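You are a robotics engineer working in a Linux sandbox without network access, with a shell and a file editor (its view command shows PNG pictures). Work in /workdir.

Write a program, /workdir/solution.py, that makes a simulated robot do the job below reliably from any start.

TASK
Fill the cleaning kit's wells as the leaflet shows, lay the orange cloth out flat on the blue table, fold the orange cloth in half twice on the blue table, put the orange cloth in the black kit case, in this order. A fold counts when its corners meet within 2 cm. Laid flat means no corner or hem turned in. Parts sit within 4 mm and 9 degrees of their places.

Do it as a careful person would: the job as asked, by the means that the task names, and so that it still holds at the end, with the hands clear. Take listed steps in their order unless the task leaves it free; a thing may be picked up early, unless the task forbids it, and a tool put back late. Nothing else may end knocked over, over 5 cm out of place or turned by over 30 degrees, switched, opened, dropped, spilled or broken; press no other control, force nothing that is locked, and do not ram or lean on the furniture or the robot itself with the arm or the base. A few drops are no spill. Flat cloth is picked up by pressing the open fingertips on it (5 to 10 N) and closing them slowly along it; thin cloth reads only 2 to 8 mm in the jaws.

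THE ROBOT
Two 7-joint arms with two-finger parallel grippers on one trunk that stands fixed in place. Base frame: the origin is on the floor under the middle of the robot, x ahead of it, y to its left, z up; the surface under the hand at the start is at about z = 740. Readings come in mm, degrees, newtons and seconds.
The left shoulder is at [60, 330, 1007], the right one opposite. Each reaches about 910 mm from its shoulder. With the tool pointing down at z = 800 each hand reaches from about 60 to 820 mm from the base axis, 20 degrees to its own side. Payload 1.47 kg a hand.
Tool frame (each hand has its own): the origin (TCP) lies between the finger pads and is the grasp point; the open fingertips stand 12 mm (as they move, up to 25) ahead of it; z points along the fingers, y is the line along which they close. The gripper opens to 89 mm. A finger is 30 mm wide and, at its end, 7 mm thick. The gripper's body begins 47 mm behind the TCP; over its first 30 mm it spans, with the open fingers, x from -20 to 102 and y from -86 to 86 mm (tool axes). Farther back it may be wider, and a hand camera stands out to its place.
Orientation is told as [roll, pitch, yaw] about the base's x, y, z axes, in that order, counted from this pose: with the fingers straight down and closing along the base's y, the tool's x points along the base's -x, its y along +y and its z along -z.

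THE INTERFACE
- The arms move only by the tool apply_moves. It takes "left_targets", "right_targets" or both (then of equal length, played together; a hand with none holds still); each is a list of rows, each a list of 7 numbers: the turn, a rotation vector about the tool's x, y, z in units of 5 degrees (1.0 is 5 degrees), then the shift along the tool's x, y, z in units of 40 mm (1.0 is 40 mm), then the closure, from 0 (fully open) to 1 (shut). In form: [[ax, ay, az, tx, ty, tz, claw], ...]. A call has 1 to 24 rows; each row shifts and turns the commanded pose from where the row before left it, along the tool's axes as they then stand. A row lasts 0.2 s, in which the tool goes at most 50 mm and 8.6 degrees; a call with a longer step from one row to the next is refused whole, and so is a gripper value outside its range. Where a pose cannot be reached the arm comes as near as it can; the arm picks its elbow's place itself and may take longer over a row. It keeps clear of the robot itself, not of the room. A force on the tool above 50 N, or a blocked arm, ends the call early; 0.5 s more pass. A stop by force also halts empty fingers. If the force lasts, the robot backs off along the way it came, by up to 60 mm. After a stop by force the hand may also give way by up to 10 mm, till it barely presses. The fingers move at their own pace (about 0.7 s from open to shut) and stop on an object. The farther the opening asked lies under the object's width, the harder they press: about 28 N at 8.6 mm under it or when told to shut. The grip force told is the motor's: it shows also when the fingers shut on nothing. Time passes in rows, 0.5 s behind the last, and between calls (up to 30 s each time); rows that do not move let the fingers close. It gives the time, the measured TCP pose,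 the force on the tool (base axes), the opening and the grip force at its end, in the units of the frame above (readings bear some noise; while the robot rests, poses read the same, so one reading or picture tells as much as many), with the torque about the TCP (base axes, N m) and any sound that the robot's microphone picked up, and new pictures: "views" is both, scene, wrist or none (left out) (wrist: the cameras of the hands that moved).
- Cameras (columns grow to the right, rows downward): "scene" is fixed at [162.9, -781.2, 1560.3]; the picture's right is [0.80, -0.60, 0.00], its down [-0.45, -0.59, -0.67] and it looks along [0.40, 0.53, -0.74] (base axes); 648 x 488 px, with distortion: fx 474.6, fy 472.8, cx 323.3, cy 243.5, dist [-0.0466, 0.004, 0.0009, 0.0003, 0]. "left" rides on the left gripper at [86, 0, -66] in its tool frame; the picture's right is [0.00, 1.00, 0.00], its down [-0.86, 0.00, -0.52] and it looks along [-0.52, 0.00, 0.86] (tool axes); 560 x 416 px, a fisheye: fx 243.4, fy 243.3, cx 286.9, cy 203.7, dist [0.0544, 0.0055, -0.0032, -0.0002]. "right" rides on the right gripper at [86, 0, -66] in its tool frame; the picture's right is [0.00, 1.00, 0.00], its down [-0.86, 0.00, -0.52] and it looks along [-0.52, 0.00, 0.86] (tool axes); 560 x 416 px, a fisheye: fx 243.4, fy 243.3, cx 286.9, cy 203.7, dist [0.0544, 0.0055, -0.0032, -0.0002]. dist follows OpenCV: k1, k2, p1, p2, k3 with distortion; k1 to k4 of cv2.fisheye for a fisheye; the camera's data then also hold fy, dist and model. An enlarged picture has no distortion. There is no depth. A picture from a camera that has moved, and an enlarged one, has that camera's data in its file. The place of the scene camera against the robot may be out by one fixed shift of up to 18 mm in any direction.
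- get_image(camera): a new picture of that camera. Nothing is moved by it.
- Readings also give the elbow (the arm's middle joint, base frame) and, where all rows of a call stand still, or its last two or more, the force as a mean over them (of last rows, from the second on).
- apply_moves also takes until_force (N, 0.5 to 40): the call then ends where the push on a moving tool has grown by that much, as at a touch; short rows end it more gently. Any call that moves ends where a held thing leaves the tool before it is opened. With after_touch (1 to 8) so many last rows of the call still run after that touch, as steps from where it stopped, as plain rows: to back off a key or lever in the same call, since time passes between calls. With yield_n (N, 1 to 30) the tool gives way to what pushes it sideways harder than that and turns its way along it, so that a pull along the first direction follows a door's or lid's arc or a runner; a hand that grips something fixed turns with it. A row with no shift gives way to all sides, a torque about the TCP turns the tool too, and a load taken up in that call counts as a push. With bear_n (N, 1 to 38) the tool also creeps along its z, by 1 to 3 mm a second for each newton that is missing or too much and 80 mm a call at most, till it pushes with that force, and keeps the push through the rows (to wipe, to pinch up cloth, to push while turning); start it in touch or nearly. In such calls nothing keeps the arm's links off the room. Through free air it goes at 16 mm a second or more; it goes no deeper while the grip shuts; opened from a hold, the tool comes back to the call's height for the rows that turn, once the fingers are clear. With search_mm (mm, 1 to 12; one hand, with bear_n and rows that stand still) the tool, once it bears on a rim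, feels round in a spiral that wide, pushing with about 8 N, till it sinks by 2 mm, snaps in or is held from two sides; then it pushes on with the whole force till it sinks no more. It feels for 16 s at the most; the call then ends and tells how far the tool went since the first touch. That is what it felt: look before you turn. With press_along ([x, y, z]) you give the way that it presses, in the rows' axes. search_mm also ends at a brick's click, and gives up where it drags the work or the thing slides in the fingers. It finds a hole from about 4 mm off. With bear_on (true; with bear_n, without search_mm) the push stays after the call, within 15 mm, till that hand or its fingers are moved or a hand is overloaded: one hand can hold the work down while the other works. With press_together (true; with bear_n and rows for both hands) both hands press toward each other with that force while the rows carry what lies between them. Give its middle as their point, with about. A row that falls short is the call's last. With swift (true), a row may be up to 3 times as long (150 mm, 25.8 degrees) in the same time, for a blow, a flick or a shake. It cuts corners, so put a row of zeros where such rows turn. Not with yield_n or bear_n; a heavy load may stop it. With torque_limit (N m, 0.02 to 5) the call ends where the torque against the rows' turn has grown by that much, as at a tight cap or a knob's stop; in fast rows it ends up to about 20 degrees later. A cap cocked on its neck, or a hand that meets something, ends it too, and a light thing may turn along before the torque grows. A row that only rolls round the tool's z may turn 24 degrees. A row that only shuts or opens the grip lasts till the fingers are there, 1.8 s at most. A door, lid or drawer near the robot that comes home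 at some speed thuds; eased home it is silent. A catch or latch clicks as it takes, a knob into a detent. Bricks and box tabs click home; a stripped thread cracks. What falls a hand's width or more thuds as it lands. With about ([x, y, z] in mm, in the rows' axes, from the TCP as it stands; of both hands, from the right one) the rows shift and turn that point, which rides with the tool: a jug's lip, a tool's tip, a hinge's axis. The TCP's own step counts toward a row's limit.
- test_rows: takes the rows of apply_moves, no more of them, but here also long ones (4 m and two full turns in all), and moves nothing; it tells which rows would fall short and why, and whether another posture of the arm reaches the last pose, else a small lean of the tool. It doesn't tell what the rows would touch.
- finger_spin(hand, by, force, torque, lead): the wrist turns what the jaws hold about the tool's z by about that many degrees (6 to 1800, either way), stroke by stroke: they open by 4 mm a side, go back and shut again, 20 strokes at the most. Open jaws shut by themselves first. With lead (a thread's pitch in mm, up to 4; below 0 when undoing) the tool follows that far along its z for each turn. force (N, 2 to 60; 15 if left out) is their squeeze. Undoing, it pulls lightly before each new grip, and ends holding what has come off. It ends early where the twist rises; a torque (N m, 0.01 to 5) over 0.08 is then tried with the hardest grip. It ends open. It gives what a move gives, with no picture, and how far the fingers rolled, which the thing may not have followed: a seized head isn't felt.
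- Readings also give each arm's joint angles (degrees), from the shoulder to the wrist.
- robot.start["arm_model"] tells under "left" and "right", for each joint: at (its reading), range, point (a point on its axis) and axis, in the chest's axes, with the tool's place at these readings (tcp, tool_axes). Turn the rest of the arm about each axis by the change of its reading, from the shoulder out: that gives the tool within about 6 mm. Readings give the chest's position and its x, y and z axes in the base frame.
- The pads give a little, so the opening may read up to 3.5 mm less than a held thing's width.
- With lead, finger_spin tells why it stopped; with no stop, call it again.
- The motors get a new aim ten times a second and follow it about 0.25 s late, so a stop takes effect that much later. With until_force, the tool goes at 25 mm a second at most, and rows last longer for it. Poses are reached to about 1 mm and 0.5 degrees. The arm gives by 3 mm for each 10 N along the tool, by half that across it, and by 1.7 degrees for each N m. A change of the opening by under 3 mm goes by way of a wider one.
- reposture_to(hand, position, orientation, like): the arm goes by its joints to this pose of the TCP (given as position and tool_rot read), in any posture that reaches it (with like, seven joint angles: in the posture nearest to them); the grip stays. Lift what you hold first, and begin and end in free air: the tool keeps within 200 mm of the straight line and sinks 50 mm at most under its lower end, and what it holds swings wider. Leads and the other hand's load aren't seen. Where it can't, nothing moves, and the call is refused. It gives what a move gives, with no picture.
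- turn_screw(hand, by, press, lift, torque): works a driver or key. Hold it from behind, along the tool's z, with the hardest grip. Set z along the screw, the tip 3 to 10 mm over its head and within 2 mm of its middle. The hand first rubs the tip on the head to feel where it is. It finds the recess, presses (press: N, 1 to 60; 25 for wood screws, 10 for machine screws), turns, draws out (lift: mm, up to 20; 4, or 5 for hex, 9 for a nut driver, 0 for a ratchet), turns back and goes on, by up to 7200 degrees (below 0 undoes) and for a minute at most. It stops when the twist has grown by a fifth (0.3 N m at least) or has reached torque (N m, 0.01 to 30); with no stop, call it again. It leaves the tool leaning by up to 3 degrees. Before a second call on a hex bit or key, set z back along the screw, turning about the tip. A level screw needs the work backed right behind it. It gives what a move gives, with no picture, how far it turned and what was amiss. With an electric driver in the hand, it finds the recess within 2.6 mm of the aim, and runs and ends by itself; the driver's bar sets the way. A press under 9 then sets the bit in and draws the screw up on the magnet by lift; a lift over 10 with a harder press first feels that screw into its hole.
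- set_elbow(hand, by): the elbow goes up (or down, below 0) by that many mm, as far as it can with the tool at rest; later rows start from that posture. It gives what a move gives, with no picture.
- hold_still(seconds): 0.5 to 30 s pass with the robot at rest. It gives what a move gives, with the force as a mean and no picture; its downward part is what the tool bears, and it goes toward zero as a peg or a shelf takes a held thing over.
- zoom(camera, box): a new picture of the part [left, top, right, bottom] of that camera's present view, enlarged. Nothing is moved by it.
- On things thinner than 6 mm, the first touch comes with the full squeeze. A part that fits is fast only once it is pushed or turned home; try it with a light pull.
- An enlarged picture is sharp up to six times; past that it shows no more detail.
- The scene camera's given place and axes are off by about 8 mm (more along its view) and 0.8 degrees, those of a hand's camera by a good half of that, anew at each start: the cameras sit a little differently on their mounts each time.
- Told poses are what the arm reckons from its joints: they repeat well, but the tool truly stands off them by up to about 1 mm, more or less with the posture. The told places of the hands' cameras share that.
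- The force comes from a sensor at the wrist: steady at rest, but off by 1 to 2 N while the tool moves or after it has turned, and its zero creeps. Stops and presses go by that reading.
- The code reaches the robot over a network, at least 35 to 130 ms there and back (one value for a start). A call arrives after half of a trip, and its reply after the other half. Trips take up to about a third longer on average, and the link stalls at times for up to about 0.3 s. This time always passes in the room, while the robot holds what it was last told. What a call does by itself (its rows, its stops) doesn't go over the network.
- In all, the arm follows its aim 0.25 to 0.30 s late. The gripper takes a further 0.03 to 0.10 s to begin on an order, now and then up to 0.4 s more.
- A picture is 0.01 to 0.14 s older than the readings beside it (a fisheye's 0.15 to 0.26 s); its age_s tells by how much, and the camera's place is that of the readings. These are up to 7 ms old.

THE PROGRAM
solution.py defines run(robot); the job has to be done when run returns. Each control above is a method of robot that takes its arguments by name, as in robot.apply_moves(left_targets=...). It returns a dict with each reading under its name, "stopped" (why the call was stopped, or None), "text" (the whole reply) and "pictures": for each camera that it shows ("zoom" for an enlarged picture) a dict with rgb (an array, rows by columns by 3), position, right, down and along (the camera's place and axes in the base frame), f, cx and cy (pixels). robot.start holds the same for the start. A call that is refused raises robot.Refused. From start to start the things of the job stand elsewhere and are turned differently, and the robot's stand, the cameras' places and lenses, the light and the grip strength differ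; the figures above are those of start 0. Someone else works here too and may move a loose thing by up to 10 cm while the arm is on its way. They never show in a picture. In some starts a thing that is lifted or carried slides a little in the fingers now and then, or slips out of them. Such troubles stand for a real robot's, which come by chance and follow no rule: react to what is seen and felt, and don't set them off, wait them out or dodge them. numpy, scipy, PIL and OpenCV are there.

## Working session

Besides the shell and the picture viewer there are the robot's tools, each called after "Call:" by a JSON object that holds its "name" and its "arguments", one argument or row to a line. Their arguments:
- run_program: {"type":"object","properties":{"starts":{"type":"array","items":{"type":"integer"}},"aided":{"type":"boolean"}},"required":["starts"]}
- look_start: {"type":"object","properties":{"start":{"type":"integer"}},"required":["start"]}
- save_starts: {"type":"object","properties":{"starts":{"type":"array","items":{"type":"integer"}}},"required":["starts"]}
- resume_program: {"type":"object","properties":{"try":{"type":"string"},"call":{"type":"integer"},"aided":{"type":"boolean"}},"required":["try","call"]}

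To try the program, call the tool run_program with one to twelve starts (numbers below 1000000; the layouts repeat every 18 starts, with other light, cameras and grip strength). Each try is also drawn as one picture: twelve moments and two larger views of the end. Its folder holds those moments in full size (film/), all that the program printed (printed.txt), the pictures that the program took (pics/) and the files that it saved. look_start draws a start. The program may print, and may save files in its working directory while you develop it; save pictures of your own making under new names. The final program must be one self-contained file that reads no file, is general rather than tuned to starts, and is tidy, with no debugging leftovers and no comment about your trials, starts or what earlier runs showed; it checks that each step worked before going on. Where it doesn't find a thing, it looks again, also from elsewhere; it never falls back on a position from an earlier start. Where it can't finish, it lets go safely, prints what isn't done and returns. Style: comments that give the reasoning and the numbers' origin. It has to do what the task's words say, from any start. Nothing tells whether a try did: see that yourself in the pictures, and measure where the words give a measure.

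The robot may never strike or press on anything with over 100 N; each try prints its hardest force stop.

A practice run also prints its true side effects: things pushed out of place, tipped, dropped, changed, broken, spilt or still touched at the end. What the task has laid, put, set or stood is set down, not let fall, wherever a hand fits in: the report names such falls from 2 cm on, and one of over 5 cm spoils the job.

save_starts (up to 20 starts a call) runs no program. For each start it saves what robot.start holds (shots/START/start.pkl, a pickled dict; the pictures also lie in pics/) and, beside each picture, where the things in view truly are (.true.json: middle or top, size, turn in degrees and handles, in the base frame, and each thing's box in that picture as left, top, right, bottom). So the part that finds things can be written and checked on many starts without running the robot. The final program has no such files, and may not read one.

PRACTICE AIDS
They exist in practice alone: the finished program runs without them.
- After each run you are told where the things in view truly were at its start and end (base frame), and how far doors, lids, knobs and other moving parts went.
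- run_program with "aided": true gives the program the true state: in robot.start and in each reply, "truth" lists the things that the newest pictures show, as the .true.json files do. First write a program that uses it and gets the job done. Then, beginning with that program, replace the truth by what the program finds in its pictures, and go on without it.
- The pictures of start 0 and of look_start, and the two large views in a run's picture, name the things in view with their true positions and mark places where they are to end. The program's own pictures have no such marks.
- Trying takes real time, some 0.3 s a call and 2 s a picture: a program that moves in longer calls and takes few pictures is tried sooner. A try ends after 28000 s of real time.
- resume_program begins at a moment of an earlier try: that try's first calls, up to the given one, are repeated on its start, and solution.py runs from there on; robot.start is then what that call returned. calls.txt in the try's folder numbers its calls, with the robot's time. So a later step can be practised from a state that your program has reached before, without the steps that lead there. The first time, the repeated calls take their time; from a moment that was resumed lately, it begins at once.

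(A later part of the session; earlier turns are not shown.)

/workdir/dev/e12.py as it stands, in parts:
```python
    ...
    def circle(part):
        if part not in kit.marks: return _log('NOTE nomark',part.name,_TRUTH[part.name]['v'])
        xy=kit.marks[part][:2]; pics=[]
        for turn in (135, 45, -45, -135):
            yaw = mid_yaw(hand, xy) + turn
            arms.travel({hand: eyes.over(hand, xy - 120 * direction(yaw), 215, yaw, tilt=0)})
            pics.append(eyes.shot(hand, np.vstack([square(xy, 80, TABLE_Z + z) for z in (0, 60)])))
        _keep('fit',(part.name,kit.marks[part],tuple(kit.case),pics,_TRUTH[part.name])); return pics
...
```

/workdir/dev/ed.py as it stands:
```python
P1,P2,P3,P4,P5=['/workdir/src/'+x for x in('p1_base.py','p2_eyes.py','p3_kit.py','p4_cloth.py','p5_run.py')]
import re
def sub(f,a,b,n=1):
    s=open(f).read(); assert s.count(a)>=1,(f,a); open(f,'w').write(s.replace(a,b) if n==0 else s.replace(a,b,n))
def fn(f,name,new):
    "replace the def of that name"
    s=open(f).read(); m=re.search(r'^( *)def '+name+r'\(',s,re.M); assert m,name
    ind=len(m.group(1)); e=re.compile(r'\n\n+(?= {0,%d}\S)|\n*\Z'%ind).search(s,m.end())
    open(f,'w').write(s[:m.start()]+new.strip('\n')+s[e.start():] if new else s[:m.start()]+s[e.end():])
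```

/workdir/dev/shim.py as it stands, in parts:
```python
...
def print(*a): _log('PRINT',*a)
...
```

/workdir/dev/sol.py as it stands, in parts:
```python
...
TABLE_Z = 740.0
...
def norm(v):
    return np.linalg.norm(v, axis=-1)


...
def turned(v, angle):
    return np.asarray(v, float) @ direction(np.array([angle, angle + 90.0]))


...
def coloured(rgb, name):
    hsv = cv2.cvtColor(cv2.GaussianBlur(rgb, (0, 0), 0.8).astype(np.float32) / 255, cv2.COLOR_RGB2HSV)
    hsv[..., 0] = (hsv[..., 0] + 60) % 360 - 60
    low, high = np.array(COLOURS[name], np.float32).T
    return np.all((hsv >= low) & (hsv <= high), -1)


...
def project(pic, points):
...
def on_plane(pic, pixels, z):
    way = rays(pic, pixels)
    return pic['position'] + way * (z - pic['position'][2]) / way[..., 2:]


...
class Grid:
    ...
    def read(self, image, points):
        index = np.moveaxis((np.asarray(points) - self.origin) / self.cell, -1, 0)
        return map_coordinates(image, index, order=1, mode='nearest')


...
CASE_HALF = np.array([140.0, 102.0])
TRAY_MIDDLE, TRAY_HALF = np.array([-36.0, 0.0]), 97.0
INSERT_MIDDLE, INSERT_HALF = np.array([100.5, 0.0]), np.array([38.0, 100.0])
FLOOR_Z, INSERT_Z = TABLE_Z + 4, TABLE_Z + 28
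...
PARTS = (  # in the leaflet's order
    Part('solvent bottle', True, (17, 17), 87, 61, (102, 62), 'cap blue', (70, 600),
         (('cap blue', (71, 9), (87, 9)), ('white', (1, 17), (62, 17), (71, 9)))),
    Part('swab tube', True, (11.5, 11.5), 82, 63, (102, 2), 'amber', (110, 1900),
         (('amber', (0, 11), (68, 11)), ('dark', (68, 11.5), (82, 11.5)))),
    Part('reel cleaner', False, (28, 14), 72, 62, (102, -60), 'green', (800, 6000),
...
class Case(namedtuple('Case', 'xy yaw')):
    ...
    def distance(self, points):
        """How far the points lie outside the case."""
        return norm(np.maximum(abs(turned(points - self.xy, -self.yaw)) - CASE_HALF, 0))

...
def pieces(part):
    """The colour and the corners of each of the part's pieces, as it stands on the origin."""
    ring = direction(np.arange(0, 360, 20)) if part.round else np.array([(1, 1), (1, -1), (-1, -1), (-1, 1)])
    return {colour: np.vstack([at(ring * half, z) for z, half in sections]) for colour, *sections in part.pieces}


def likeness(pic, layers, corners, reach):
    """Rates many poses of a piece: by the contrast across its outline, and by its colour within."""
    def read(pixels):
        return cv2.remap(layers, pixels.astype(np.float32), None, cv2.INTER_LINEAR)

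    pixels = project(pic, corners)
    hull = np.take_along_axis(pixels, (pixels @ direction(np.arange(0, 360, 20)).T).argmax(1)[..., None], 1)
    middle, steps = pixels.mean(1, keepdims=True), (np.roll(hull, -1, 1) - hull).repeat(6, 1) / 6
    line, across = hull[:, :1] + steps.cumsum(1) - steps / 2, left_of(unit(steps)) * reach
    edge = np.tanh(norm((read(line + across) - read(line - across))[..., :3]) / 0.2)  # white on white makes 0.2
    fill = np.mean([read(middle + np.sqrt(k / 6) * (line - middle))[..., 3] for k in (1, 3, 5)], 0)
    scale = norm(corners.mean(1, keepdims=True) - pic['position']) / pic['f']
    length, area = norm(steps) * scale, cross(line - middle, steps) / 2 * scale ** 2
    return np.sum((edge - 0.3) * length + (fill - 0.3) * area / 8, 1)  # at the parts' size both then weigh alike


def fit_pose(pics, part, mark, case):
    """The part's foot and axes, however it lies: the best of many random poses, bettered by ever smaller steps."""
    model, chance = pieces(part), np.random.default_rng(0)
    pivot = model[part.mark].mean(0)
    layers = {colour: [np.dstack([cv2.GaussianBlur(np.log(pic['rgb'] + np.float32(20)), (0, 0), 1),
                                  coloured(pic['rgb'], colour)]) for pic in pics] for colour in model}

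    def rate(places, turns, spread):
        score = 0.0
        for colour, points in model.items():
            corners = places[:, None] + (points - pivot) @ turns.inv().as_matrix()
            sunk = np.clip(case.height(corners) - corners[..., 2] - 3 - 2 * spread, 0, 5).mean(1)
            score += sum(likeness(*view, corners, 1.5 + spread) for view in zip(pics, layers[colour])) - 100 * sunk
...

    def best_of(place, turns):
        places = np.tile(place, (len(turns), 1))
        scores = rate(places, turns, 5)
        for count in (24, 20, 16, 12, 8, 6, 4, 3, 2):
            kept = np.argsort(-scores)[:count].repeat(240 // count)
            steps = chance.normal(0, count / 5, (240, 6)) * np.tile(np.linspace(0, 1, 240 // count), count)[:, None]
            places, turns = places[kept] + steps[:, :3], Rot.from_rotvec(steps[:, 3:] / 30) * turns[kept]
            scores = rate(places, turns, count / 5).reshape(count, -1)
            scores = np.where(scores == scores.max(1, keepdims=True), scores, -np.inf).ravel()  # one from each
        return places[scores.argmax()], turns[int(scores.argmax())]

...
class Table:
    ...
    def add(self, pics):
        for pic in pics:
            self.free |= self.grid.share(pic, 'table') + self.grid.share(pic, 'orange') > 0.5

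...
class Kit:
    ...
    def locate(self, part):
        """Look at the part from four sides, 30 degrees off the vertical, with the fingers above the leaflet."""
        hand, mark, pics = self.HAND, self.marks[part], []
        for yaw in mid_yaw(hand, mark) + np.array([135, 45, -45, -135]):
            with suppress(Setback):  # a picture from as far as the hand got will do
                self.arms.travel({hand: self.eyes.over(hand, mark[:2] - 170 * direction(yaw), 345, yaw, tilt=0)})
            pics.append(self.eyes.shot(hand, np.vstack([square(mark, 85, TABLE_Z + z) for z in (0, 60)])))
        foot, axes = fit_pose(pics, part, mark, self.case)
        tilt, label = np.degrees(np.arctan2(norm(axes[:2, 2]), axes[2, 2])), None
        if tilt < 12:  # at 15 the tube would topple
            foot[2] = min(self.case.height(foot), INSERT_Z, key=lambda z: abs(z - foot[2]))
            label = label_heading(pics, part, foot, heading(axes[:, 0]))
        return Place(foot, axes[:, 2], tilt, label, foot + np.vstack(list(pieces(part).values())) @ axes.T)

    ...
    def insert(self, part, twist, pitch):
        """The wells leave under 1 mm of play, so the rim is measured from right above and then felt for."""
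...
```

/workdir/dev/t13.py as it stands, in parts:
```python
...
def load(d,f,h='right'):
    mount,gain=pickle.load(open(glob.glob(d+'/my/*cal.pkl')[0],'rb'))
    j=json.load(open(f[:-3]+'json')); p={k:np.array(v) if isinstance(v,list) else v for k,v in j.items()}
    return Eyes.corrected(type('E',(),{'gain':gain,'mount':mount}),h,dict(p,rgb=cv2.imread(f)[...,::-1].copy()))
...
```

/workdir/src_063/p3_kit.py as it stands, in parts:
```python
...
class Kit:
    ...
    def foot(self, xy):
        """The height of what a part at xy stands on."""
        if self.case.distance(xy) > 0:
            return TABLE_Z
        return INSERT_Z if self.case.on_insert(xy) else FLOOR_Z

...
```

Call:
{"name": "run_program", "arguments": {
  "starts": [1,4,6,8,13,17,11,12,2,14],
  "aided": true
}}

```text
start 1: the program ran to its end; ended at 650 s after 330 calls; force stops 0; side effects: none; picture: runs/064_start1/film.png
truly, at the start (base frame, mm): solvent bottle middle [537.0, -41.0, 784.0], turned 46.0 degrees; swab tube middle [670.0, -228.0, 781.0], turned -96.0 degrees; reel cleaner middle [629.0, -166.0, 776.0], turned -54.0 degrees; orange cloth middle [458.0, 291.0, 760.0], its own corners [[374.0, 351.0, 745.0], [448.0, 292.0, 741.0], [411.0, 231.0, 757.0], [523.0, 401.0, 741.0]], 26% lying open; blue table top [630.0, 50.0, 740.0], turned -90.0 degrees; black kit case top [440.0, -204.0, 744.0], turned -90.0 degrees
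truly, at the end (base frame, mm): solvent bottle middle [502.0, -342.0, 787.0], turned -104.0 degrees; swab tube middle [670.0, -228.0, 781.0], turned -96.0 degrees; reel cleaner middle [629.0, -166.0, 776.0], turned -54.0 degrees; orange cloth middle [458.0, 291.0, 760.0], its own corners [[374.0, 351.0, 745.0], [448.0, 292.0, 741.0], [411.0, 231.0, 757.0], [523.0, 401.0, 741.0]], 26% lying open; blue table top [630.0, 50.0, 740.0], turned -90.0 degrees; black kit case top [440.0, -204.0, 744.0], turned -90.0 degrees; black kit case middle [440.0, -240.0, 755.0], turned -90.0 degrees

start 4: the program ran to its end; ended at 661 s after 329 calls; force stops 0; side effects: none; picture: runs/064_start4/film.png
truly, at the start (base frame, mm): solvent bottle middle [627.0, 14.0, 784.0], turned 64.0 degrees; swab tube middle [694.0, -134.0, 781.0], turned -88.0 degrees; reel cleaner middle [501.0, -49.0, 776.0], turned -50.0 degrees; orange cloth middle [490.0, 271.0, 760.0], its own corners [[418.0, 324.0, 754.0], [483.0, 266.0, 741.0], [466.0, 242.0, 796.0], [532.0, 374.0, 741.0]], 28% lying open; blue table top [630.0, 50.0, 740.0], turned -90.0 degrees; black kit case top [440.0, -204.0, 744.0], turned -90.0 degrees
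truly, at the end (base frame, mm): solvent bottle middle [502.0, -341.0, 787.0], turned -82.0 degrees; swab tube middle [694.0, -134.0, 781.0], turned -88.0 degrees; reel cleaner middle [501.0, -49.0, 776.0], turned -50.0 degrees; orange cloth middle [490.0, 271.0, 760.0], its own corners [[418.0, 324.0, 754.0], [483.0, 266.0, 741.0], [466.0, 242.0, 796.0], [532.0, 374.0, 741.0]], 28% lying open; blue table top [630.0, 50.0, 740.0], turned -90.0 degrees; black kit case top [440.0, -204.0, 744.0], turned -90.0 degrees; black kit case middle [440.0, -240.0, 755.0], turned -90.0 degrees

start 6: the program ran to its end; ended at 683 s after 332 calls; force stops 0; side effects: none; picture: runs/064_start6/film.png
truly, at the start (base frame, mm): solvent bottle middle [772.0, -178.0, 784.0], turned -80.0 degrees; swab tube middle [632.0, -241.0, 781.0], turned -50.0 degrees; reel cleaner middle [650.0, -147.0, 776.0], turned -125.0 degrees; orange cloth middle [637.0, 254.0, 761.0], its own corners [[560.0, 306.0, 745.0], [633.0, 255.0, 741.0], [591.0, 197.0, 751.0], [675.0, 352.0, 741.0]], 26% lying open; blue table top [680.0, 50.0, 740.0], turned -90.0 degrees; black kit case top [490.0, -204.0, 744.0], turned -90.0 degrees
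truly, at the end (base frame, mm): solvent bottle middle [551.0, -342.0, 787.0], turned -85.0 degrees; swab tube middle [632.0, -241.0, 781.0], turned -50.0 degrees; reel cleaner middle [650.0, -147.0, 776.0], turned -125.0 degrees; orange cloth middle [637.0, 254.0, 761.0], its own corners [[560.0, 306.0, 745.0], [633.0, 255.0, 741.0], [591.0, 197.0, 751.0], [675.0, 352.0, 741.0]], 26% lying open; blue table top [680.0, 50.0, 740.0], turned -90.0 degrees; black kit case top [490.0, -204.0, 744.0], turned -90.0 degrees; black kit case middle [490.0, -240.0, 755.0], turned -90.0 degrees

start 8: the program ran to its end; ended at 642 s after 321 calls; force stops 0; side effects: none; picture: runs/064_start8/film.png
truly, at the start (base frame, mm): solvent bottle middle [619.0, -145.0, 784.0], turned -22.0 degrees; swab tube middle [497.0, 12.0, 781.0], turned 122.0 degrees; reel cleaner middle [627.0, -321.0, 776.0], turned -85.0 degrees; orange cloth middle [477.0, 284.0, 760.0], its own corners [[394.0, 337.0, 751.0], [457.0, 282.0, 741.0], [451.0, 176.0, 742.0], [566.0, 378.0, 741.0]], 30% lying open; blue table top [580.0, 50.0, 740.0], turned -90.0 degrees; black kit case top [390.0, -204.0, 744.0], turned -90.0 degrees; black kit case middle [390.0, -240.0, 755.0], turned -90.0 degrees; leaflet middle [783.0, -254.0, 873.0], turned -94.0 degrees
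truly, at the end (base frame, mm): solvent bottle middle [451.0, -343.0, 787.0], turned -77.0 degrees; swab tube middle [497.0, 12.0, 781.0], turned 122.0 degrees; reel cleaner middle [627.0, -321.0, 776.0], turned -85.0 degrees; orange cloth middle [477.0, 284.0, 760.0], its own corners [[394.0, 337.0, 751.0], [457.0, 282.0, 741.0], [451.0, 176.0, 742.0], [566.0, 378.0, 741.0]], 30% lying open; blue table top [580.0, 50.0, 740.0], turned -90.0 degrees; black kit case top [390.0, -204.0, 744.0], turned -90.0 degrees; black kit case middle [390.0, -240.0, 755.0], turned -90.0 degrees; leaflet middle [783.0, -254.0, 873.0], turned -94.0 degrees

start 13: the program ran to its end; ended at 684 s after 330 calls; force stops 0; side effects: none; picture: runs/064_start13/film.png
truly, at the start (base frame, mm): solvent bottle middle [734.0, -360.0, 784.0], turned -19.0 degrees; swab tube middle [709.0, -275.0, 781.0], turned -146.0 degrees; reel cleaner middle [648.0, -148.0, 776.0], turned -14.0 degrees; orange cloth middle [532.0, 209.0, 759.0], its own corners [[461.0, 274.0, 749.0], [522.0, 207.0, 743.0], [490.0, 161.0, 756.0], [592.0, 310.0, 741.0]], 27% lying open; blue table top [680.0, 0.0, 740.0], turned -90.0 degrees; black kit case top [490.0, -254.0, 744.0], turned -90.0 degrees
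truly, at the end (base frame, mm): solvent bottle middle [551.0, -391.0, 787.0], turned -105.0 degrees; swab tube middle [709.0, -275.0, 781.0], turned -146.0 degrees; reel cleaner middle [648.0, -148.0, 776.0], turned -14.0 degrees; orange cloth middle [532.0, 209.0, 759.0], its own corners [[461.0, 274.0, 749.0], [522.0, 207.0, 743.0], [490.0, 161.0, 756.0], [592.0, 310.0, 741.0]], 27% lying open; blue table top [680.0, 0.0, 740.0], turned -90.0 degrees; black kit case top [490.0, -254.0, 744.0], turned -90.0 degrees; black kit case middle [490.0, -290.0, 755.0], turned -90.0 degrees

start 17: the program ran to its end; ended at 670 s after 326 calls; force stops 0; side effects: none; picture: runs/064_start17/film.png
truly, at the start (base frame, mm): solvent bottle middle [636.0, -43.0, 784.0], turned 52.0 degrees; swab tube middle [583.0, -204.0, 781.0], turned 61.0 degrees; reel cleaner middle [641.0, -145.0, 776.0], turned -114.0 degrees; orange cloth middle [522.0, 184.0, 758.0], its own corners [[458.0, 257.0, 741.0], [483.0, 198.0, 741.0], [522.0, 52.0, 741.0], [607.0, 278.0, 741.0]], 34% lying open; blue table top [630.0, 0.0, 740.0], turned -90.0 degrees; black kit case top [440.0, -254.0, 744.0], turned -90.0 degrees; black kit case middle [440.0, -290.0, 755.0], turned -90.0 degrees; leaflet middle [791.0, -152.0, 873.0], turned -94.0 degrees
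truly, at the end (base frame, mm): solvent bottle middle [502.0, -393.0, 787.0], turned -99.0 degrees; swab tube middle [583.0, -204.0, 781.0], turned 61.0 degrees; reel cleaner middle [641.0, -145.0, 776.0], turned -114.0 degrees; orange cloth middle [522.0, 184.0, 758.0], its own corners [[458.0, 257.0, 741.0], [483.0, 198.0, 741.0], [522.0, 52.0, 741.0], [607.0, 278.0, 741.0]], 34% lying open; blue table top [630.0, 0.0, 740.0], turned -90.0 degrees; black kit case top [440.0, -254.0, 744.0], turned -90.0 degrees; black kit case middle [440.0, -290.0, 755.0], turned -90.0 degrees

start 11: the program ran to its end; ended at 746 s after 343 calls; force stops 0; side effects: none; picture: runs/064_start11/film.png
truly, at the start (base frame, mm): solvent bottle middle [543.0, 54.0, 784.0], turned -87.0 degrees; swab tube middle [616.0, 94.0, 781.0], turned -34.0 degrees; reel cleaner middle [638.0, -83.0, 776.0], turned -155.0 degrees; orange cloth middle [465.0, 390.0, 759.0], its own corners [[398.0, 460.0, 741.0], [461.0, 399.0, 741.0], [403.0, 354.0, 751.0], [546.0, 485.0, 741.0]], 26% lying open; blue table top [580.0, 150.0, 740.0], turned -90.0 degrees; black kit case top [407.0, -246.0, 744.0], turned 1.0 degrees; black kit case middle [444.0, -245.0, 755.0], turned 1.0 degrees
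truly, at the end (base frame, mm): solvent bottle middle [544.0, -181.0, 787.0], turned 3.0 degrees; swab tube middle [616.0, 94.0, 781.0], turned -34.0 degrees; reel cleaner middle [638.0, -83.0, 776.0], turned -155.0 degrees; orange cloth middle [465.0, 390.0, 759.0], its own corners [[398.0, 460.0, 741.0], [461.0, 399.0, 741.0], [403.0, 354.0, 751.0], [546.0, 485.0, 741.0]], 26% lying open; blue table top [580.0, 150.0, 740.0], turned -90.0 degrees; black kit case top [407.0, -246.0, 744.0], turned 1.0 degrees; black kit case middle [444.0, -245.0, 755.0], turned 1.0 degrees

start 12: the program ran to its end; ended at 737 s after 349 calls; force stops 0; side effects: none; picture: runs/064_start12/film.png
truly, at the start (base frame, mm): solvent bottle middle [794.0, -396.0, 784.0], turned -179.0 degrees; swab tube middle [676.0, -80.0, 781.0], turned 154.0 degrees; reel cleaner middle [739.0, -269.0, 776.0], turned -77.0 degrees; orange cloth middle [608.0, 244.0, 763.0], its own corners [[561.0, 323.0, 760.0], [554.0, 251.0, 743.0], [529.0, 212.0, 741.0], [677.0, 309.0, 741.0]], 21% lying open; blue table top [730.0, 50.0, 740.0], turned -90.0 degrees; black kit case top [540.0, -204.0, 744.0], turned -90.0 degrees
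truly, at the end (base frame, mm): solvent bottle middle [526.0, -185.0, 761.0], turned -153.0 degrees; swab tube middle [676.0, -80.0, 781.0], turned 154.0 degrees; reel cleaner middle [739.0, -269.0, 776.0], turned -77.0 degrees; orange cloth middle [608.0, 244.0, 763.0], its own corners [[561.0, 323.0, 760.0], [554.0, 251.0, 743.0], [529.0, 212.0, 741.0], [677.0, 309.0, 741.0]], 21% lying open; blue table top [730.0, 50.0, 740.0], turned -90.0 degrees; black kit case top [540.0, -204.0, 744.0], turned -90.0 degrees; black kit case middle [540.0, -240.0, 755.0], turned -90.0 degrees

start 2: the program ran to its end; ended at 680 s after 342 calls; force stops 0; side effects: none; picture: runs/064_start2/film.png
truly, at the start (base frame, mm): solvent bottle middle [680.0, -24.0, 784.0], turned 11.0 degrees; swab tube middle [710.0, -333.0, 781.0], turned -45.0 degrees; reel cleaner middle [627.0, -67.0, 776.0], turned 90.0 degrees; orange cloth middle [570.0, 229.0, 762.0], its own corners [[528.0, 309.0, 748.0], [550.0, 232.0, 742.0], [522.0, 230.0, 758.0], [668.0, 296.0, 741.0]], 24% lying open; blue table top [680.0, 100.0, 740.0], turned -90.0 degrees; black kit case top [490.0, -154.0, 744.0], turned -90.0 degrees; black kit case middle [490.0, -190.0, 755.0], turned -90.0 degrees; leaflet middle [875.0, -181.0, 873.0], turned -91.0 degrees
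truly, at the end (base frame, mm): solvent bottle middle [550.0, -292.0, 787.0], turned -91.0 degrees; swab tube middle [710.0, -333.0, 781.0], turned -45.0 degrees; reel cleaner middle [627.0, -67.0, 776.0], turned 90.0 degrees; orange cloth middle [570.0, 229.0, 762.0], its own corners [[528.0, 309.0, 748.0], [550.0, 232.0, 742.0], [522.0, 230.0, 758.0], [668.0, 296.0, 741.0]], 24% lying open; blue table top [680.0, 100.0, 740.0], turned -90.0 degrees; black kit case top [489.0, -154.0, 744.0], turned -90.0 degrees; black kit case middle [489.0, -190.0, 755.0], turned -90.0 degrees

start 14: the program ran to its end; ended at 674 s after 331 calls; force stops 0; side effects: none; picture: runs/064_start14/film.png
truly, at the start (base frame, mm): solvent bottle middle [670.0, -225.0, 784.0], turned 81.0 degrees; swab tube middle [745.0, -282.0, 781.0], turned 89.0 degrees; reel cleaner middle [709.0, -60.0, 776.0], turned 85.0 degrees; orange cloth middle [613.0, 298.0, 757.0], its own corners [[538.0, 363.0, 743.0], [600.0, 293.0, 741.0], [645.0, 152.0, 741.0], [683.0, 409.0, 741.0]], 36% lying open; blue table top [680.0, 50.0, 740.0], turned -90.0 degrees; black kit case top [490.0, -204.0, 744.0], turned -90.0 degrees
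truly, at the end (base frame, mm): solvent bottle middle [551.0, -343.0, 787.0], turned -60.0 degrees; swab tube middle [745.0, -282.0, 781.0], turned 89.0 degrees; reel cleaner middle [709.0, -60.0, 776.0], turned 85.0 degrees; orange cloth middle [613.0, 298.0, 757.0], its own corners [[538.0, 363.0, 743.0], [600.0, 293.0, 741.0], [645.0, 152.0, 741.0], [683.0, 409.0, 741.0]], 36% lying open; blue table top [680.0, 50.0, 740.0], turned -90.0 degrees; black kit case top [490.0, -204.0, 744.0], turned -90.0 degrees; black kit case middle [490.0, -240.0, 755.0], turned -90.0 degrees
```

```bash
cd /workdir; dev/K 064; for s in 1 12; do grep -h "^FIT\|^LABEL" runs/064_start$s/log.txt | head -14; done; cd dev; cat > t24.py <<'E'
import pickle,glob,time,sys
from sol import *
rows=[]
for k in sys.argv[1:]:
    a,b=k.split(':'); r,a=a.split('/')
    name,mark,case,pics,t=pickle.load(open(sorted(glob.glob(f'../runs/{r}_start{a}/my/*_fit.pkl'))[int(b)],'rb'))
    part=next(p for p in PARTS if p.name==name); row=[]
    c,R=fit_pose(pics,part,mark,Case(*case))
    for pic in pics:
        u,v=project(pic,t['centre']).astype(int); im=pic['rgb'].copy()
        for P in pieces(part).values():
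            for p in project(pic,c+P@R.T): cv2.circle(im,tuple(np.round(p).astype(int).tolist()),1,(255,0,0),-1)
        row.append(cv2.getRectSubPix(im,(280,280),(int(u),int(v))))
    rows.append(np.hstack(row))
cv2.imwrite('../pics/b.png',np.vstack(rows)[...,::-1])
E
python3 t24.py 064/1:0 064/1:4 064/12:5
```

```text
1 DROP solv 21 90;2x B: it has fallen over; B: noclose; B: it has fallen over; B: noclose; B: it has fallen over; B: noclose; B: it has fallen over; B: noclose; B: it has fallen over; B: noclose; B: it has fallen over; B: noclose; B: it has fallen over; B: noclose; B: it has fallen over; B: noclose; B: it has fallen over; B: noclose; B: it has fallen over; B: noclose; B: it has fallen over; B: noclose; B: it has fallen over; B: noclose; giving up: not in its well: B, T, R;
11 DROP solv 46 84; B: it has fallen over; B: slip;2x B: it has fallen over; B: noclose; B: it has fallen over; B: noclose; B: it has fallen over; B: noclose; B: it has fallen over; B: noclose; B: it has fallen over; B: noclose; B: it has fallen over; B: noclose; B: it has fallen over; B: noclose; B: it has fallen over; B: noclose; B: it has fallen over; B: noclose; B: it has fallen over; B: noclose; B: it has fallen over; B: noclose; giving up: not in its well: B, T, R;
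12 DROP solv 21 90; B: it has fallen over; nudge;3x B: it has fallen over; B: noclose; B: it has fallen over; B: noclose; B: it has fallen over; B: noclose; B: it has fallen over; B: noclose; B: it has fallen over; B: noclose; B: it has fallen over; B: noclose; B: it has fallen over; B: noclose; B: it has fallen over; B: noclose;2x B: it has fallen over; B: slip; giving up: not in its well: B, T, R;
13 DROP solv 45 90;2x B: it has fallen over; B: noclose; B: it has fallen over; B: noclose; B: it has fallen over; B: noclose; B: it has fallen over; B: noclose; B: it has fallen over; B: noclose; B: it has fallen over; B: noclose; B: it has fallen over; B: noclose; B: it has fallen over; B: noclose; B: it has fallen over; B: noclose; B: it has fallen over; B: noclose; B: it has fallen over; B: noclose; B: it has fallen over; B: noclose; giving up: not in its well: B, T, R;
14 DROP solv 21 90;2x B: it has fallen over; B: noclose; B: it has fallen over; B: noclose; B: it has fallen over; B: noclose; B: it has fallen over; B: noclose; B: it has fallen over; B: noclose; B: it has fallen over; B: noclose; B: it has fallen over; B: noclose; B: it has fallen over; B: noclose; B: it has fallen over; B: noclose; B: it has fallen over; B: noclose; B: it has fallen over; B: noclose; B: it has fallen over; B: noclose; giving up: not in its well: B, T, R;
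17 DROP solv 21 90;2x B: it has fallen over; B: noclose; B: it has fallen over; B: noclose; B: it has fallen over; B: noclose; B: it has fallen over; B: noclose; B: it has fallen over; B: noclose; B: it has fallen over; B: noclose; B: it has fallen over; B: noclose; B: it has fallen over; B: noclose; B: it has fallen over; B: noclose; B: it has fallen over; B: noclose; B: it has fallen over; B: noclose; B: it has fallen over; B: noclose; giving up: not in its well: B, T, R;
2 DROP solv 21 90; B: it has fallen over; B: slip; B: it has fallen over; B: slip; B: it did not go into its well; B: it has fallen over; B: noclose; B: it has fallen over; B: noclose; B: it has fallen over; B: noclose; B: it has fallen over; B: noclose; B: it has fallen over; B: noclose; B: it has fallen over; B: noclose; B: it has fallen over; B: noclose; B: it has fallen over; B: noclose; B: it has fallen over; B: noclose; giving up: not in its well: B, T, R;
4 DROP solv 21 90;2x B: it has fallen over; B: noclose; B: it has fallen over; B: noclose; B: it has fallen over; B: noclose; B: it has fallen over; B: noclose; B: it has fallen over; B: noclose; B: it has fallen over; B: noclose; B: it has fallen over; B: noclose; B: it has fallen over; B: noclose; B: it has fallen over; B: noclose; B: it has fallen over; B: noclose; B: it has fallen over; B: noclose; B: it has fallen over; B: noclose; giving up: not in its well: B, T, R;
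6 DROP solv 47 73;2x B: it has fallen over; B: noclose; B: it has fallen over; B: noclose; B: it has fallen over; B: noclose; B: it has fallen over; B: noclose; B: it has fallen over; B: noclose; B: it has fallen over; B: noclose; B: it has fallen over; B: noclose; B: it has fallen over; B: noclose; B: it has fallen over; B: noclose; B: it has fallen over; B: noclose; B: it has fallen over; B: noclose; B: it has fallen over; B: noclose; giving up: not in its well: B, T, R;
8 DROP solv 71 0; B: it has fallen over; B: noclose; B: it has fallen over; B: noclose; B: it has fallen over; B: noclose; B: it has fallen over; B: noclose; B: it has fallen over; B: noclose; B: it has fallen over; B: noclose; B: it has fallen over; B: noclose; B: it has fallen over; B: noclose; B: it has fallen over; B: noclose; B: it has fallen over; B: noclose; B: it has fallen over; B: noclose; B: it has fallen over; B: noclose; B: it has fallen over; B: noclose; giving up: not in its well: B, T, R;
FIT solv [537, -42, 783] tilt 1 hd 176 ('err', [0.1, -1.3, -1.0], 0, 46.0)
LABEL solvent bottle 315 -1
FIT solv [473, -238, 762] tilt 92 hd 89 ('err', [0.3, -0.7, 1.2], 90, 179.0)
FIT solv [438, -198, 788] tilt 1 hd 134 ('err', [-0.3, -1.1, 0.7], 0, 116.0)
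LABEL solvent bottle 26 0
FIT solv [468, -342, 810] tilt 71 hd -4 ('err', [-35.1, 1.0, 22.7], 0, -90.0)
FIT solv [469, -342, 813] tilt 71 hd 0 ('err', [-31.6, -1.1, 26.2], 0, -95.0)
FIT solv [470, -341, 811] tilt 69 hd -4 ('err', [-31.1, 1.4, 23.7], 0, -93.0)
FIT solv [467, -340, 809] tilt 70 hd -3 ('err', [-33.7, 1.6, 22.3], 0, -93.0)
FIT solv [469, -341, 812] tilt 70 hd -1 ('err', [-32.7, 0.0, 24.7], 0, -102.0)
FIT solv [469, -341, 812] tilt 69 hd 0 ('err', [-32.2, -0.2, 24.7], 0, -101.0)
FIT solv [470, -341, 812] tilt 68 hd -3 ('err', [-30.8, 1.2, 25.0], 0, -97.0)
FIT solv [470, -342, 812] tilt 72 hd -1 ('err', [-31.2, -0.2, 25.5], 0, -94.0)
FIT solv [469, -341, 812] tilt 70 hd -1 ('err', [-31.8, 0.5, 24.7], 0, -101.0)
FIT solv [793, -394, 785] tilt 1 hd -137 ('err', [-1.2, 1.6, 1.0], 0, -179.0)
LABEL solvent bottle 93 2
FIT solv [517, -128, 763] tilt 91 hd 179 ('err', [-1.1, 0.1, 2.3], 90, 89.0)
FIT solv [518, -147, 763] tilt 91 hd 179 ('err', [-1.4, 1.6, 2.2], 90, -92.0)
FIT solv [538, -199, 763] tilt 91 hd -90 ('err', [-1.2, 0.8, 2.0], 90, 0.0)
FIT solv [535, -197, 789] tilt 0 hd -97 ('err', [-0.9, 1.0, 2.1], 0, 64.0)
LABEL solvent bottle 336 2
FIT solv [562, -342, 809] tilt 81 hd -3 ('err', [-40.2, 0.5, 22.5], 0, -98.0)
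FIT solv [567, -339, 811] tilt 71 hd -2 ('err', [-35.3, 3.4, 24.0], 0, -98.0)
FIT solv [562, -342, 809] tilt 82 hd -3 ('err', [-40.0, 0.4, 22.2], 0, -95.0)
FIT solv [571, -342, 809] tilt 83 hd -4 ('err', [-30.7, 0.3, 22.0], 0, -95.0)
FIT solv [562, -342, 809] tilt 81 hd -3 ('err', [-38.9, 0.9, 22.2], 0, -104.0)
FIT solv [558, -340, 806] tilt 85 hd 1 ('err', [-43.1, 2.8, 19.0], 0, -104.0)
FIT solv [559, -340, 806] tilt 91 hd 0 ('err', [-41.9, 3.0, 18.6], 0, -104.0)
```

View /workdir/pics/b.png

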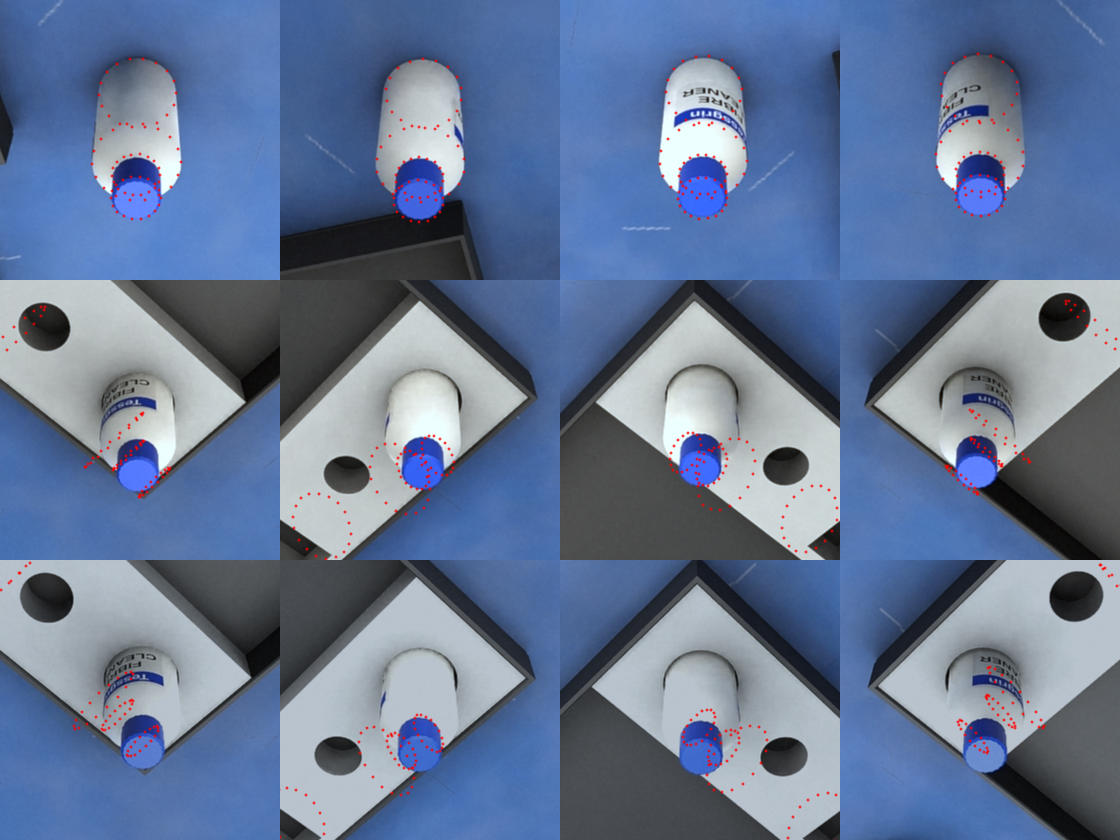

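```bash
cd /workdir/dev && cat > _e.py <<'E'
from ed import *
fn(P3,'height','''
    def within(self, points, middle, half):
        return np.all(abs(turned(points[..., :2] - self.xy, -self.yaw) - middle) < half, -1)

    def height(self, points):
        """The height of the case or else the table at these points, wells aside. The rim is about level with the insert."""
        zones = [self.within(points, TRAY_MIDDLE, TRAY_HALF), self.within(points, 0, CASE_HALF)]
        return np.select(zones, [FLOOR_Z, INSERT_Z], TABLE_Z)
''')
s=open(P3).read()
a=s.index("    layers = {colour: [np.dstack"); b=s.index("    def best_of")
s=s[:a]+'''    layers = {colour: [evidence(pic, colour, case) for pic in pics] for colour in model}

    def rate(places, turns, spread):
        """A part neither floats nor sinks into anything but a well, where it is out of sight."""
        score, clearances = 0.0, []
        for colour, points in model.items():
            corners = places[:, None] + (points - pivot) @ turns.inv().as_matrix()
            in_well = np.any([case.within(corners, p.well, np.add(p.half, 4 + spread)) for p in PARTS], 0)
            clearances.append(corners[..., 2] - np.where(in_well, FLOOR_Z, case.height(corners)))
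            corners[in_well, 2] = np.maximum(corners[in_well, 2], INSERT_Z)
            score += sum(likeness(*view, corners, 1.5 + spread) for view in zip(pics, layers[colour]))
        sunk = np.clip(-np.hstack(clearances) - 3 - 2 * spread, 0, 5).mean(1)
        return score - G('P',100) * sunk

'''+s[b:]
s=s.replace("def likeness(",'''def evidence(pic, colour, case):
    """Layers: the picture's logarithm, and where it has that colour. White on the insert tells nothing."""
    own = coloured(pic['rgb'], colour) - np.float32(0.3)
    if colour == 'white':
        own[case.within(on_plane(pic, np.indices(own.shape[::-1]).T, INSERT_Z), INSERT_MIDDLE, INSERT_HALF)] = G('W',0)
    return np.dstack([cv2.GaussianBlur(np.log(pic['rgb'] + np.float32(20)), (0, 0), 1), own])


import os; G=lambda k,d: float(os.environ.get(k,d))
def likeness(''').replace("(fill - 0.3)","fill").replace("(edge - 0.3)","(edge - G('EO',0.3))")
open(P3,'w').write(s)
sub(P3,"foot[2] = min(self.case.height(foot), INSERT_Z, key=lambda z: abs(z - foot[2]))","floor = TABLE_Z if self.case.distance(foot[:2]) else FLOOR_Z\n            foot[2] = min(floor, INSERT_Z, key=lambda z: abs(z - foot[2]))")
E
python3 _e.py; cat ../src/p[1-5]_*.py > sol.py; cat > t23.py <<'E'
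import pickle,glob,time,sys,collections
from sol import *
n=collections.Counter(); N=0
for f in sorted(sum((glob.glob('../runs/%s*/my/*_fit.pkl'%r) for r in sys.argv[1].split(',')),[])):
    name,mark,case,pics,t=pickle.load(open(f,'rb'))
    if len(sys.argv)>2 and not name.startswith(sys.argv[2]): continue
    key=(f.split('/')[2],name,tuple(np.round(np.array(t['centre'])/20))); n[key]+=1
    if n[key]>2: continue
    part=next(p for p in PARTS if p.name==name); N+=1
    c,R=fit_pose(pics,part,mark,Case(*case)); c=c+R[:,2]*part.height/2
    tilt=np.degrees(np.arccos(R[2,2]))
    if norm(c-t['centre'])>5.5 or abs(tilt-t['tilt'])>3.5: print(f.split('/')[2],f.split('/')[-1][:3],name[:4],t['centre'][2],np.round(c-t['centre']),'tilt %d/%d'%(tilt,t['tilt']))
print(N)
E
(python3 t23.py 064 > o1 & python3 t23.py 063 > o2; wait); cat o1 o2
```

```text
57
69
```

```bash
cd /workdir && for s in 2 11; do KEEP='s/\|(black|leafl|blue)[^|]*//g' dev/T 064/$s 45 $([ $s = 2 ] && echo 125 || echo 70) 210 | grep -v "^SURVEY\|zoom\|order r[^|]*g8[89][^|]*$" | sed 's/stopped in row//; s/(right hand)//'; echo; done
```

```text
FIT solv [505,-174,765] tilt 93 hd 78 ('err',[0.1,1.0,3.7],90,-12.0)
PRINT solvent bottle: it has fallen over
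60 order r[504,-170,891][5,-12,-124] g53.4 
61 order r[508,-164,871][0,-15,-102] g47.6 
63 order {'until_force': 6} r[507,-165,777][0,-15,-102] g47.6 
64 order r[507,-165,778][0,-15,-102] g33.5 
65 order r[491,-156,932][1,1,134] g0.0 ['heard: thud',' 24 : the held thing left the tool'] |solven ([489,-166,761],-115.0,90)
PRINT solvent bottle:  24 : the held thing left the tool; the commanded pose is now the measured one
FIT solv [488,-166,764] tilt 92 hd -25 ('err',[-0.9,0.1,3.4],90,-115.0)
PRINT solvent bottle: it has fallen over
81 order r[497,-169,872][0,-15,155] g48.0 
83 order {'until_force': 6} r[497,-170,775][0,-15,154] g48.0 
84 order r[497,-170,775][0,-15,154] g33.9 
85 order r[478,-135,890][1,77,121] g33.9 |solven ([486,-148,882],143.0,2)
86 order r[478,-135,817][0,77,121] g33.9 |solven ([486,-148,808],143.0,2)
87 order {'until_force': 3} r[478,-136,806][1,77,121] g33.9 [' 6 : touch'] |solven ([486,-149,797],143.0,2)
88 order r[478,-135,806][0,77,121] g56.2 |solven ([486,-150,787],143.0,0)
89 order r[478,-134,925][1,77,121] g56.2 
90 order r[489,-155,965][0,0,120] g56.2 
FIT solv [486,-149,790] tilt 1 hd -153 ('err',[0.0,0.6,2.6],0,143.0)
LABEL solvent bottle 52 -1
106 order r[487,-150,869][0,0,128] g51.9 
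108 order {'until_force': 6} r[486,-150,805][0,0,128] g51.9 
109 order r[486,-150,805][0,0,128] g33.5 |solven ([486,-150,788],143.0,0)
110 order r[486,-150,919][0,0,128] g0.0 |solven ([487,-150,787],139.0,0)
111 order r[486,-149,919][0,0,128] g0.0[-0.01,0.07,-0.01] [' 1 : the held thing left the tool'] 
PRINT solvent bottle:  1 : the held thing left the tool; the commanded pose is now the measured one
FIT solv [486,-149,790] tilt 1 hd -106 ('err',[-0.6,0.8,2.9],0,139.0)
LABEL solvent bottle 48 -1

NOTE DROP solv 46 84
PRINT solvent bottle: dropped
FIT solv [528,-152,786] tilt 85 hd 106 ('err',[1.2,-0.4,0.0],84,12.0)
PRINT solvent bottle: it has fallen over
61 order r[518,-154,920][9,-8,-119] g56.4 
62 order r[526,-143,895][0,-15,-74] g47.7 
64 order {'until_force': 6} r[525,-144,798][0,-15,-74] g47.7 
65 order r[526,-144,799][0,-15,-74] g33.2 |solven ([528,-152,786],12.0,84)
66 order r[527,-143,913][0,-15,-74] g0.0 [' 7 : the held thing left the tool'] |solven ([533,-156,785],12.0,84)
PRINT solvent bottle:  7 : the held thing left the tool; the commanded pose is now the measured one
```

```bash
cd /workdir && n=$(grep -B1 "did not go" runs/064_start2/log.txt | head -1 | cut -d' ' -f1); KEEP='s/\|(leafl|blue)[^|]*//g' dev/T 064/2 $((n-9)) $((n+4)) 330 | grep -v "^SURVEY"; grep -h "SURVEY" runs/064_start2/log.txt | sed -n 5,6p;  grep -h "r\[[0-9, -]*\]\[-\?[0-9], 7[0-9], 1[12][0-9]\].*touch" runs/064*/log.txt | sed -E 's/.* r(\[[^]]*\]).*(F\[[^]]*\]).*row ([0-9]+).*\|solven/\1 \2 \3/'
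```

```text
129 order {'until_force': 6} r[487,-149,805][0,0,128] g51.9 
130 order r[487,-149,805][0,0,128] g33.1 |solven ([487,-149,788],139.0,0)
131 order r[486,-150,918][0,0,128] g33.1 |solven ([486,-151,881],139.0,1)
132 order r[536,-378,918][0,0,-101] g32.8[-0.04,0.02,0.0] |solven ([536,-378,876],-90.0,1)
134 order r[552,-292,859][0,0,-100] g32.8[-0.02,0.05,0.0] |solven ([552,-292,817],-89.0,1)
135 order {'until_force': 4} r[552,-291,830][0,0,-100] g32.8[-0.09,-0.02,-0.01] ['stopped in row 12 (right hand): touch'] |solven ([552,-291,788],-89.0,1)
136 order BEAR r[552,-291,830][0,0,-100] g32.8 F[-2,-2,6][-0.06,0.1,0.02] 
137 order BEAR r[553,-296,834][0,0,-99] g28.1 F[-2,3,5][0.12,0.06,-0.03] ['the right tool went since the first touch: [1.2,-5.6,4.3]'] |solven ([553,-295,789],-88.0,6) |black ([488,-190,755],-90.0,0)
PRINT solvent bottle: it did not go into its well
138 order r[490,-153,840][0,0,128] g17.9 F[-6,-4,30] |solven ([490,-154,788],139.0,2) |black ([489,-190,755],-90.0,0)
139 order {'until_force': 4} r[490,-153,840][0,0,128] g17.6 ['stopped in row 2 (right hand): touch'] |solven ([491,-154,788],139.0,1)
140 order r[491,-153,840][0,0,128] g32.0 |solven ([490,-154,787],139.0,0)
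141 order r[491,-152,910][0,0,128] g32.0 
SURVEY case [489.9, -191.9] 269.8 {'solv': [487, -150, 830], 'swab': [708, -329, 780], 'reel': [629, -68, 790]} [0, 0, 0]
SURVEY case [488.3, -191.6] 269.7 {'solv': [490, -154, 829], 'swab': [708, -329, 778], 'reel': [629, -67, 786]} [0, 0, 0]
[430, -184, 805] F[0, 0, 1] 7 ([437, -196, 796], 116.0, 2)
[528, -184, 804] F[0, 0, 0] 7 ([535, -197, 794], 64.0, 1)
[529, -185, 796] F[-1, 0, 0] 10 ([546, -214, 812], -151.0, 86)
[481, -234, 803] F[0, 0, 1] 7 ([488, -246, 795], 62.0, 1)
[479, -184, 805] F[0, 0, 0] 7 ([486, -197, 794], 65.0, 2)
[428, -234, 805] F[0, 0, 1] 7 ([435, -245, 795], 138.0, 2)
[478, -136, 806] F[0, 0, -1] 6 ([486, -149, 797], 143.0, 2)
[430, -186, 806] F[0, 0, 0] 6 ([436, -198, 798], 144.0, 3)
```

```bash
cd /workdir && grep -H "stand_up.*'until_force': 3" runs/0[4-6]*/log.txt | sed -E 's/runs.([^/]*).* r(\[[^]]*\]\[[^]]*\]) (g[0-9.]*) (F\[[^]]*\]) (J\[[^]]*\])/\1 \2 \3 \4 \5/; s/stopped in //; s/ \(right hand\): touch//; s/, /,/g' | cut -c1-190 | awk 'NR%2==0'; grep -n "" runs/064_start1/calls.txt | sed -n 64,68p | cut -c1-400
```

```text
041_start10 [379,-85,802][-1,75,119] g56.0 F[0,-1,1] J[47,43,22,110,-60,103,164,1189] ['row 6']  |reel c ([387,-98,783],-150.0,0)
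046_start10 [391,-104,773][0,0,120] g56.0 F[0,0,0] J[57,10,-22,144,8,28,89,1287] ['row 10']  |reel c ([397,-115,758],-150.0,90)
046_start2 [477,-133,806][0,77,120] g21.4 F[0,0,0] J[42,43,14,109,-69,97,157,1187] ['row 4']  |swab t ([487,-150,795],-51.0,1)
062_start4 [429,-186,802][0,75,120] g56.7 F[0,0,-1] J[18,40,38,124,-76,103,166,1203] ['row 6']  |reel c ([432,-191,784],-151.0,16)
062_start6 [478,-183,802][-1,75,119] g21.7 F[0,0,1] J[44,36,6,119,-69,86,158,1212] ['row 7']  |swab t ([488,-200,792],176.0,0)
062_start8 [376,-183,801][0,75,120] g21.6 F[0,-1,1] J[33,34,27,130,-65,96,169,1226] ['row 7']  |swab t ([386,-199,787],41.0,0)
064_start11 [398,-226,798][0,69,119] g33.2 F[0,0,1] J[59,24,-7,138,-62,74,162,1255] ['row 9']  |solven ([404,-237,788],176.0,0)
064_start12 [522,-128,806][0,20,-1] g2.1 F[0,0,1] J[46,36,-32,98,26,72,-174,1216] ['row 10'] 
064_start12 [528,-184,804][-1,76,119] g33.1 F[0,0,0] J[41,40,4,112,-72,86,154,1196] ['row 7']  |solven ([535,-197,794],64.0,1)
064_start13 [481,-234,803][0,76,120] g33.3 F[0,0,1] J[34,33,11,126,-75,87,161,1223] ['row 7']  |solven ([488,-246,795],62.0,1)
064_start17 [428,-234,805][-1,77,119] g33.6 F[0,0,1] J[19,34,32,132,-76,98,168,1224] ['row 7']  |solven ([435,-245,795],138.0,2)
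064_start4 [430,-186,806][2,77,121] g33.5 F[0,0,0] J[76,36,-22,126,-54,77,155,1214] ['row 6']  |solven ([436,-198,798],144.0,3)
64:64 115.8 s apply_moves
65:65 115.8 s zoom
66:66 120.3 s apply_moves
67:67 121.8 s apply_moves
68:68 127.2 s apply_moves
```

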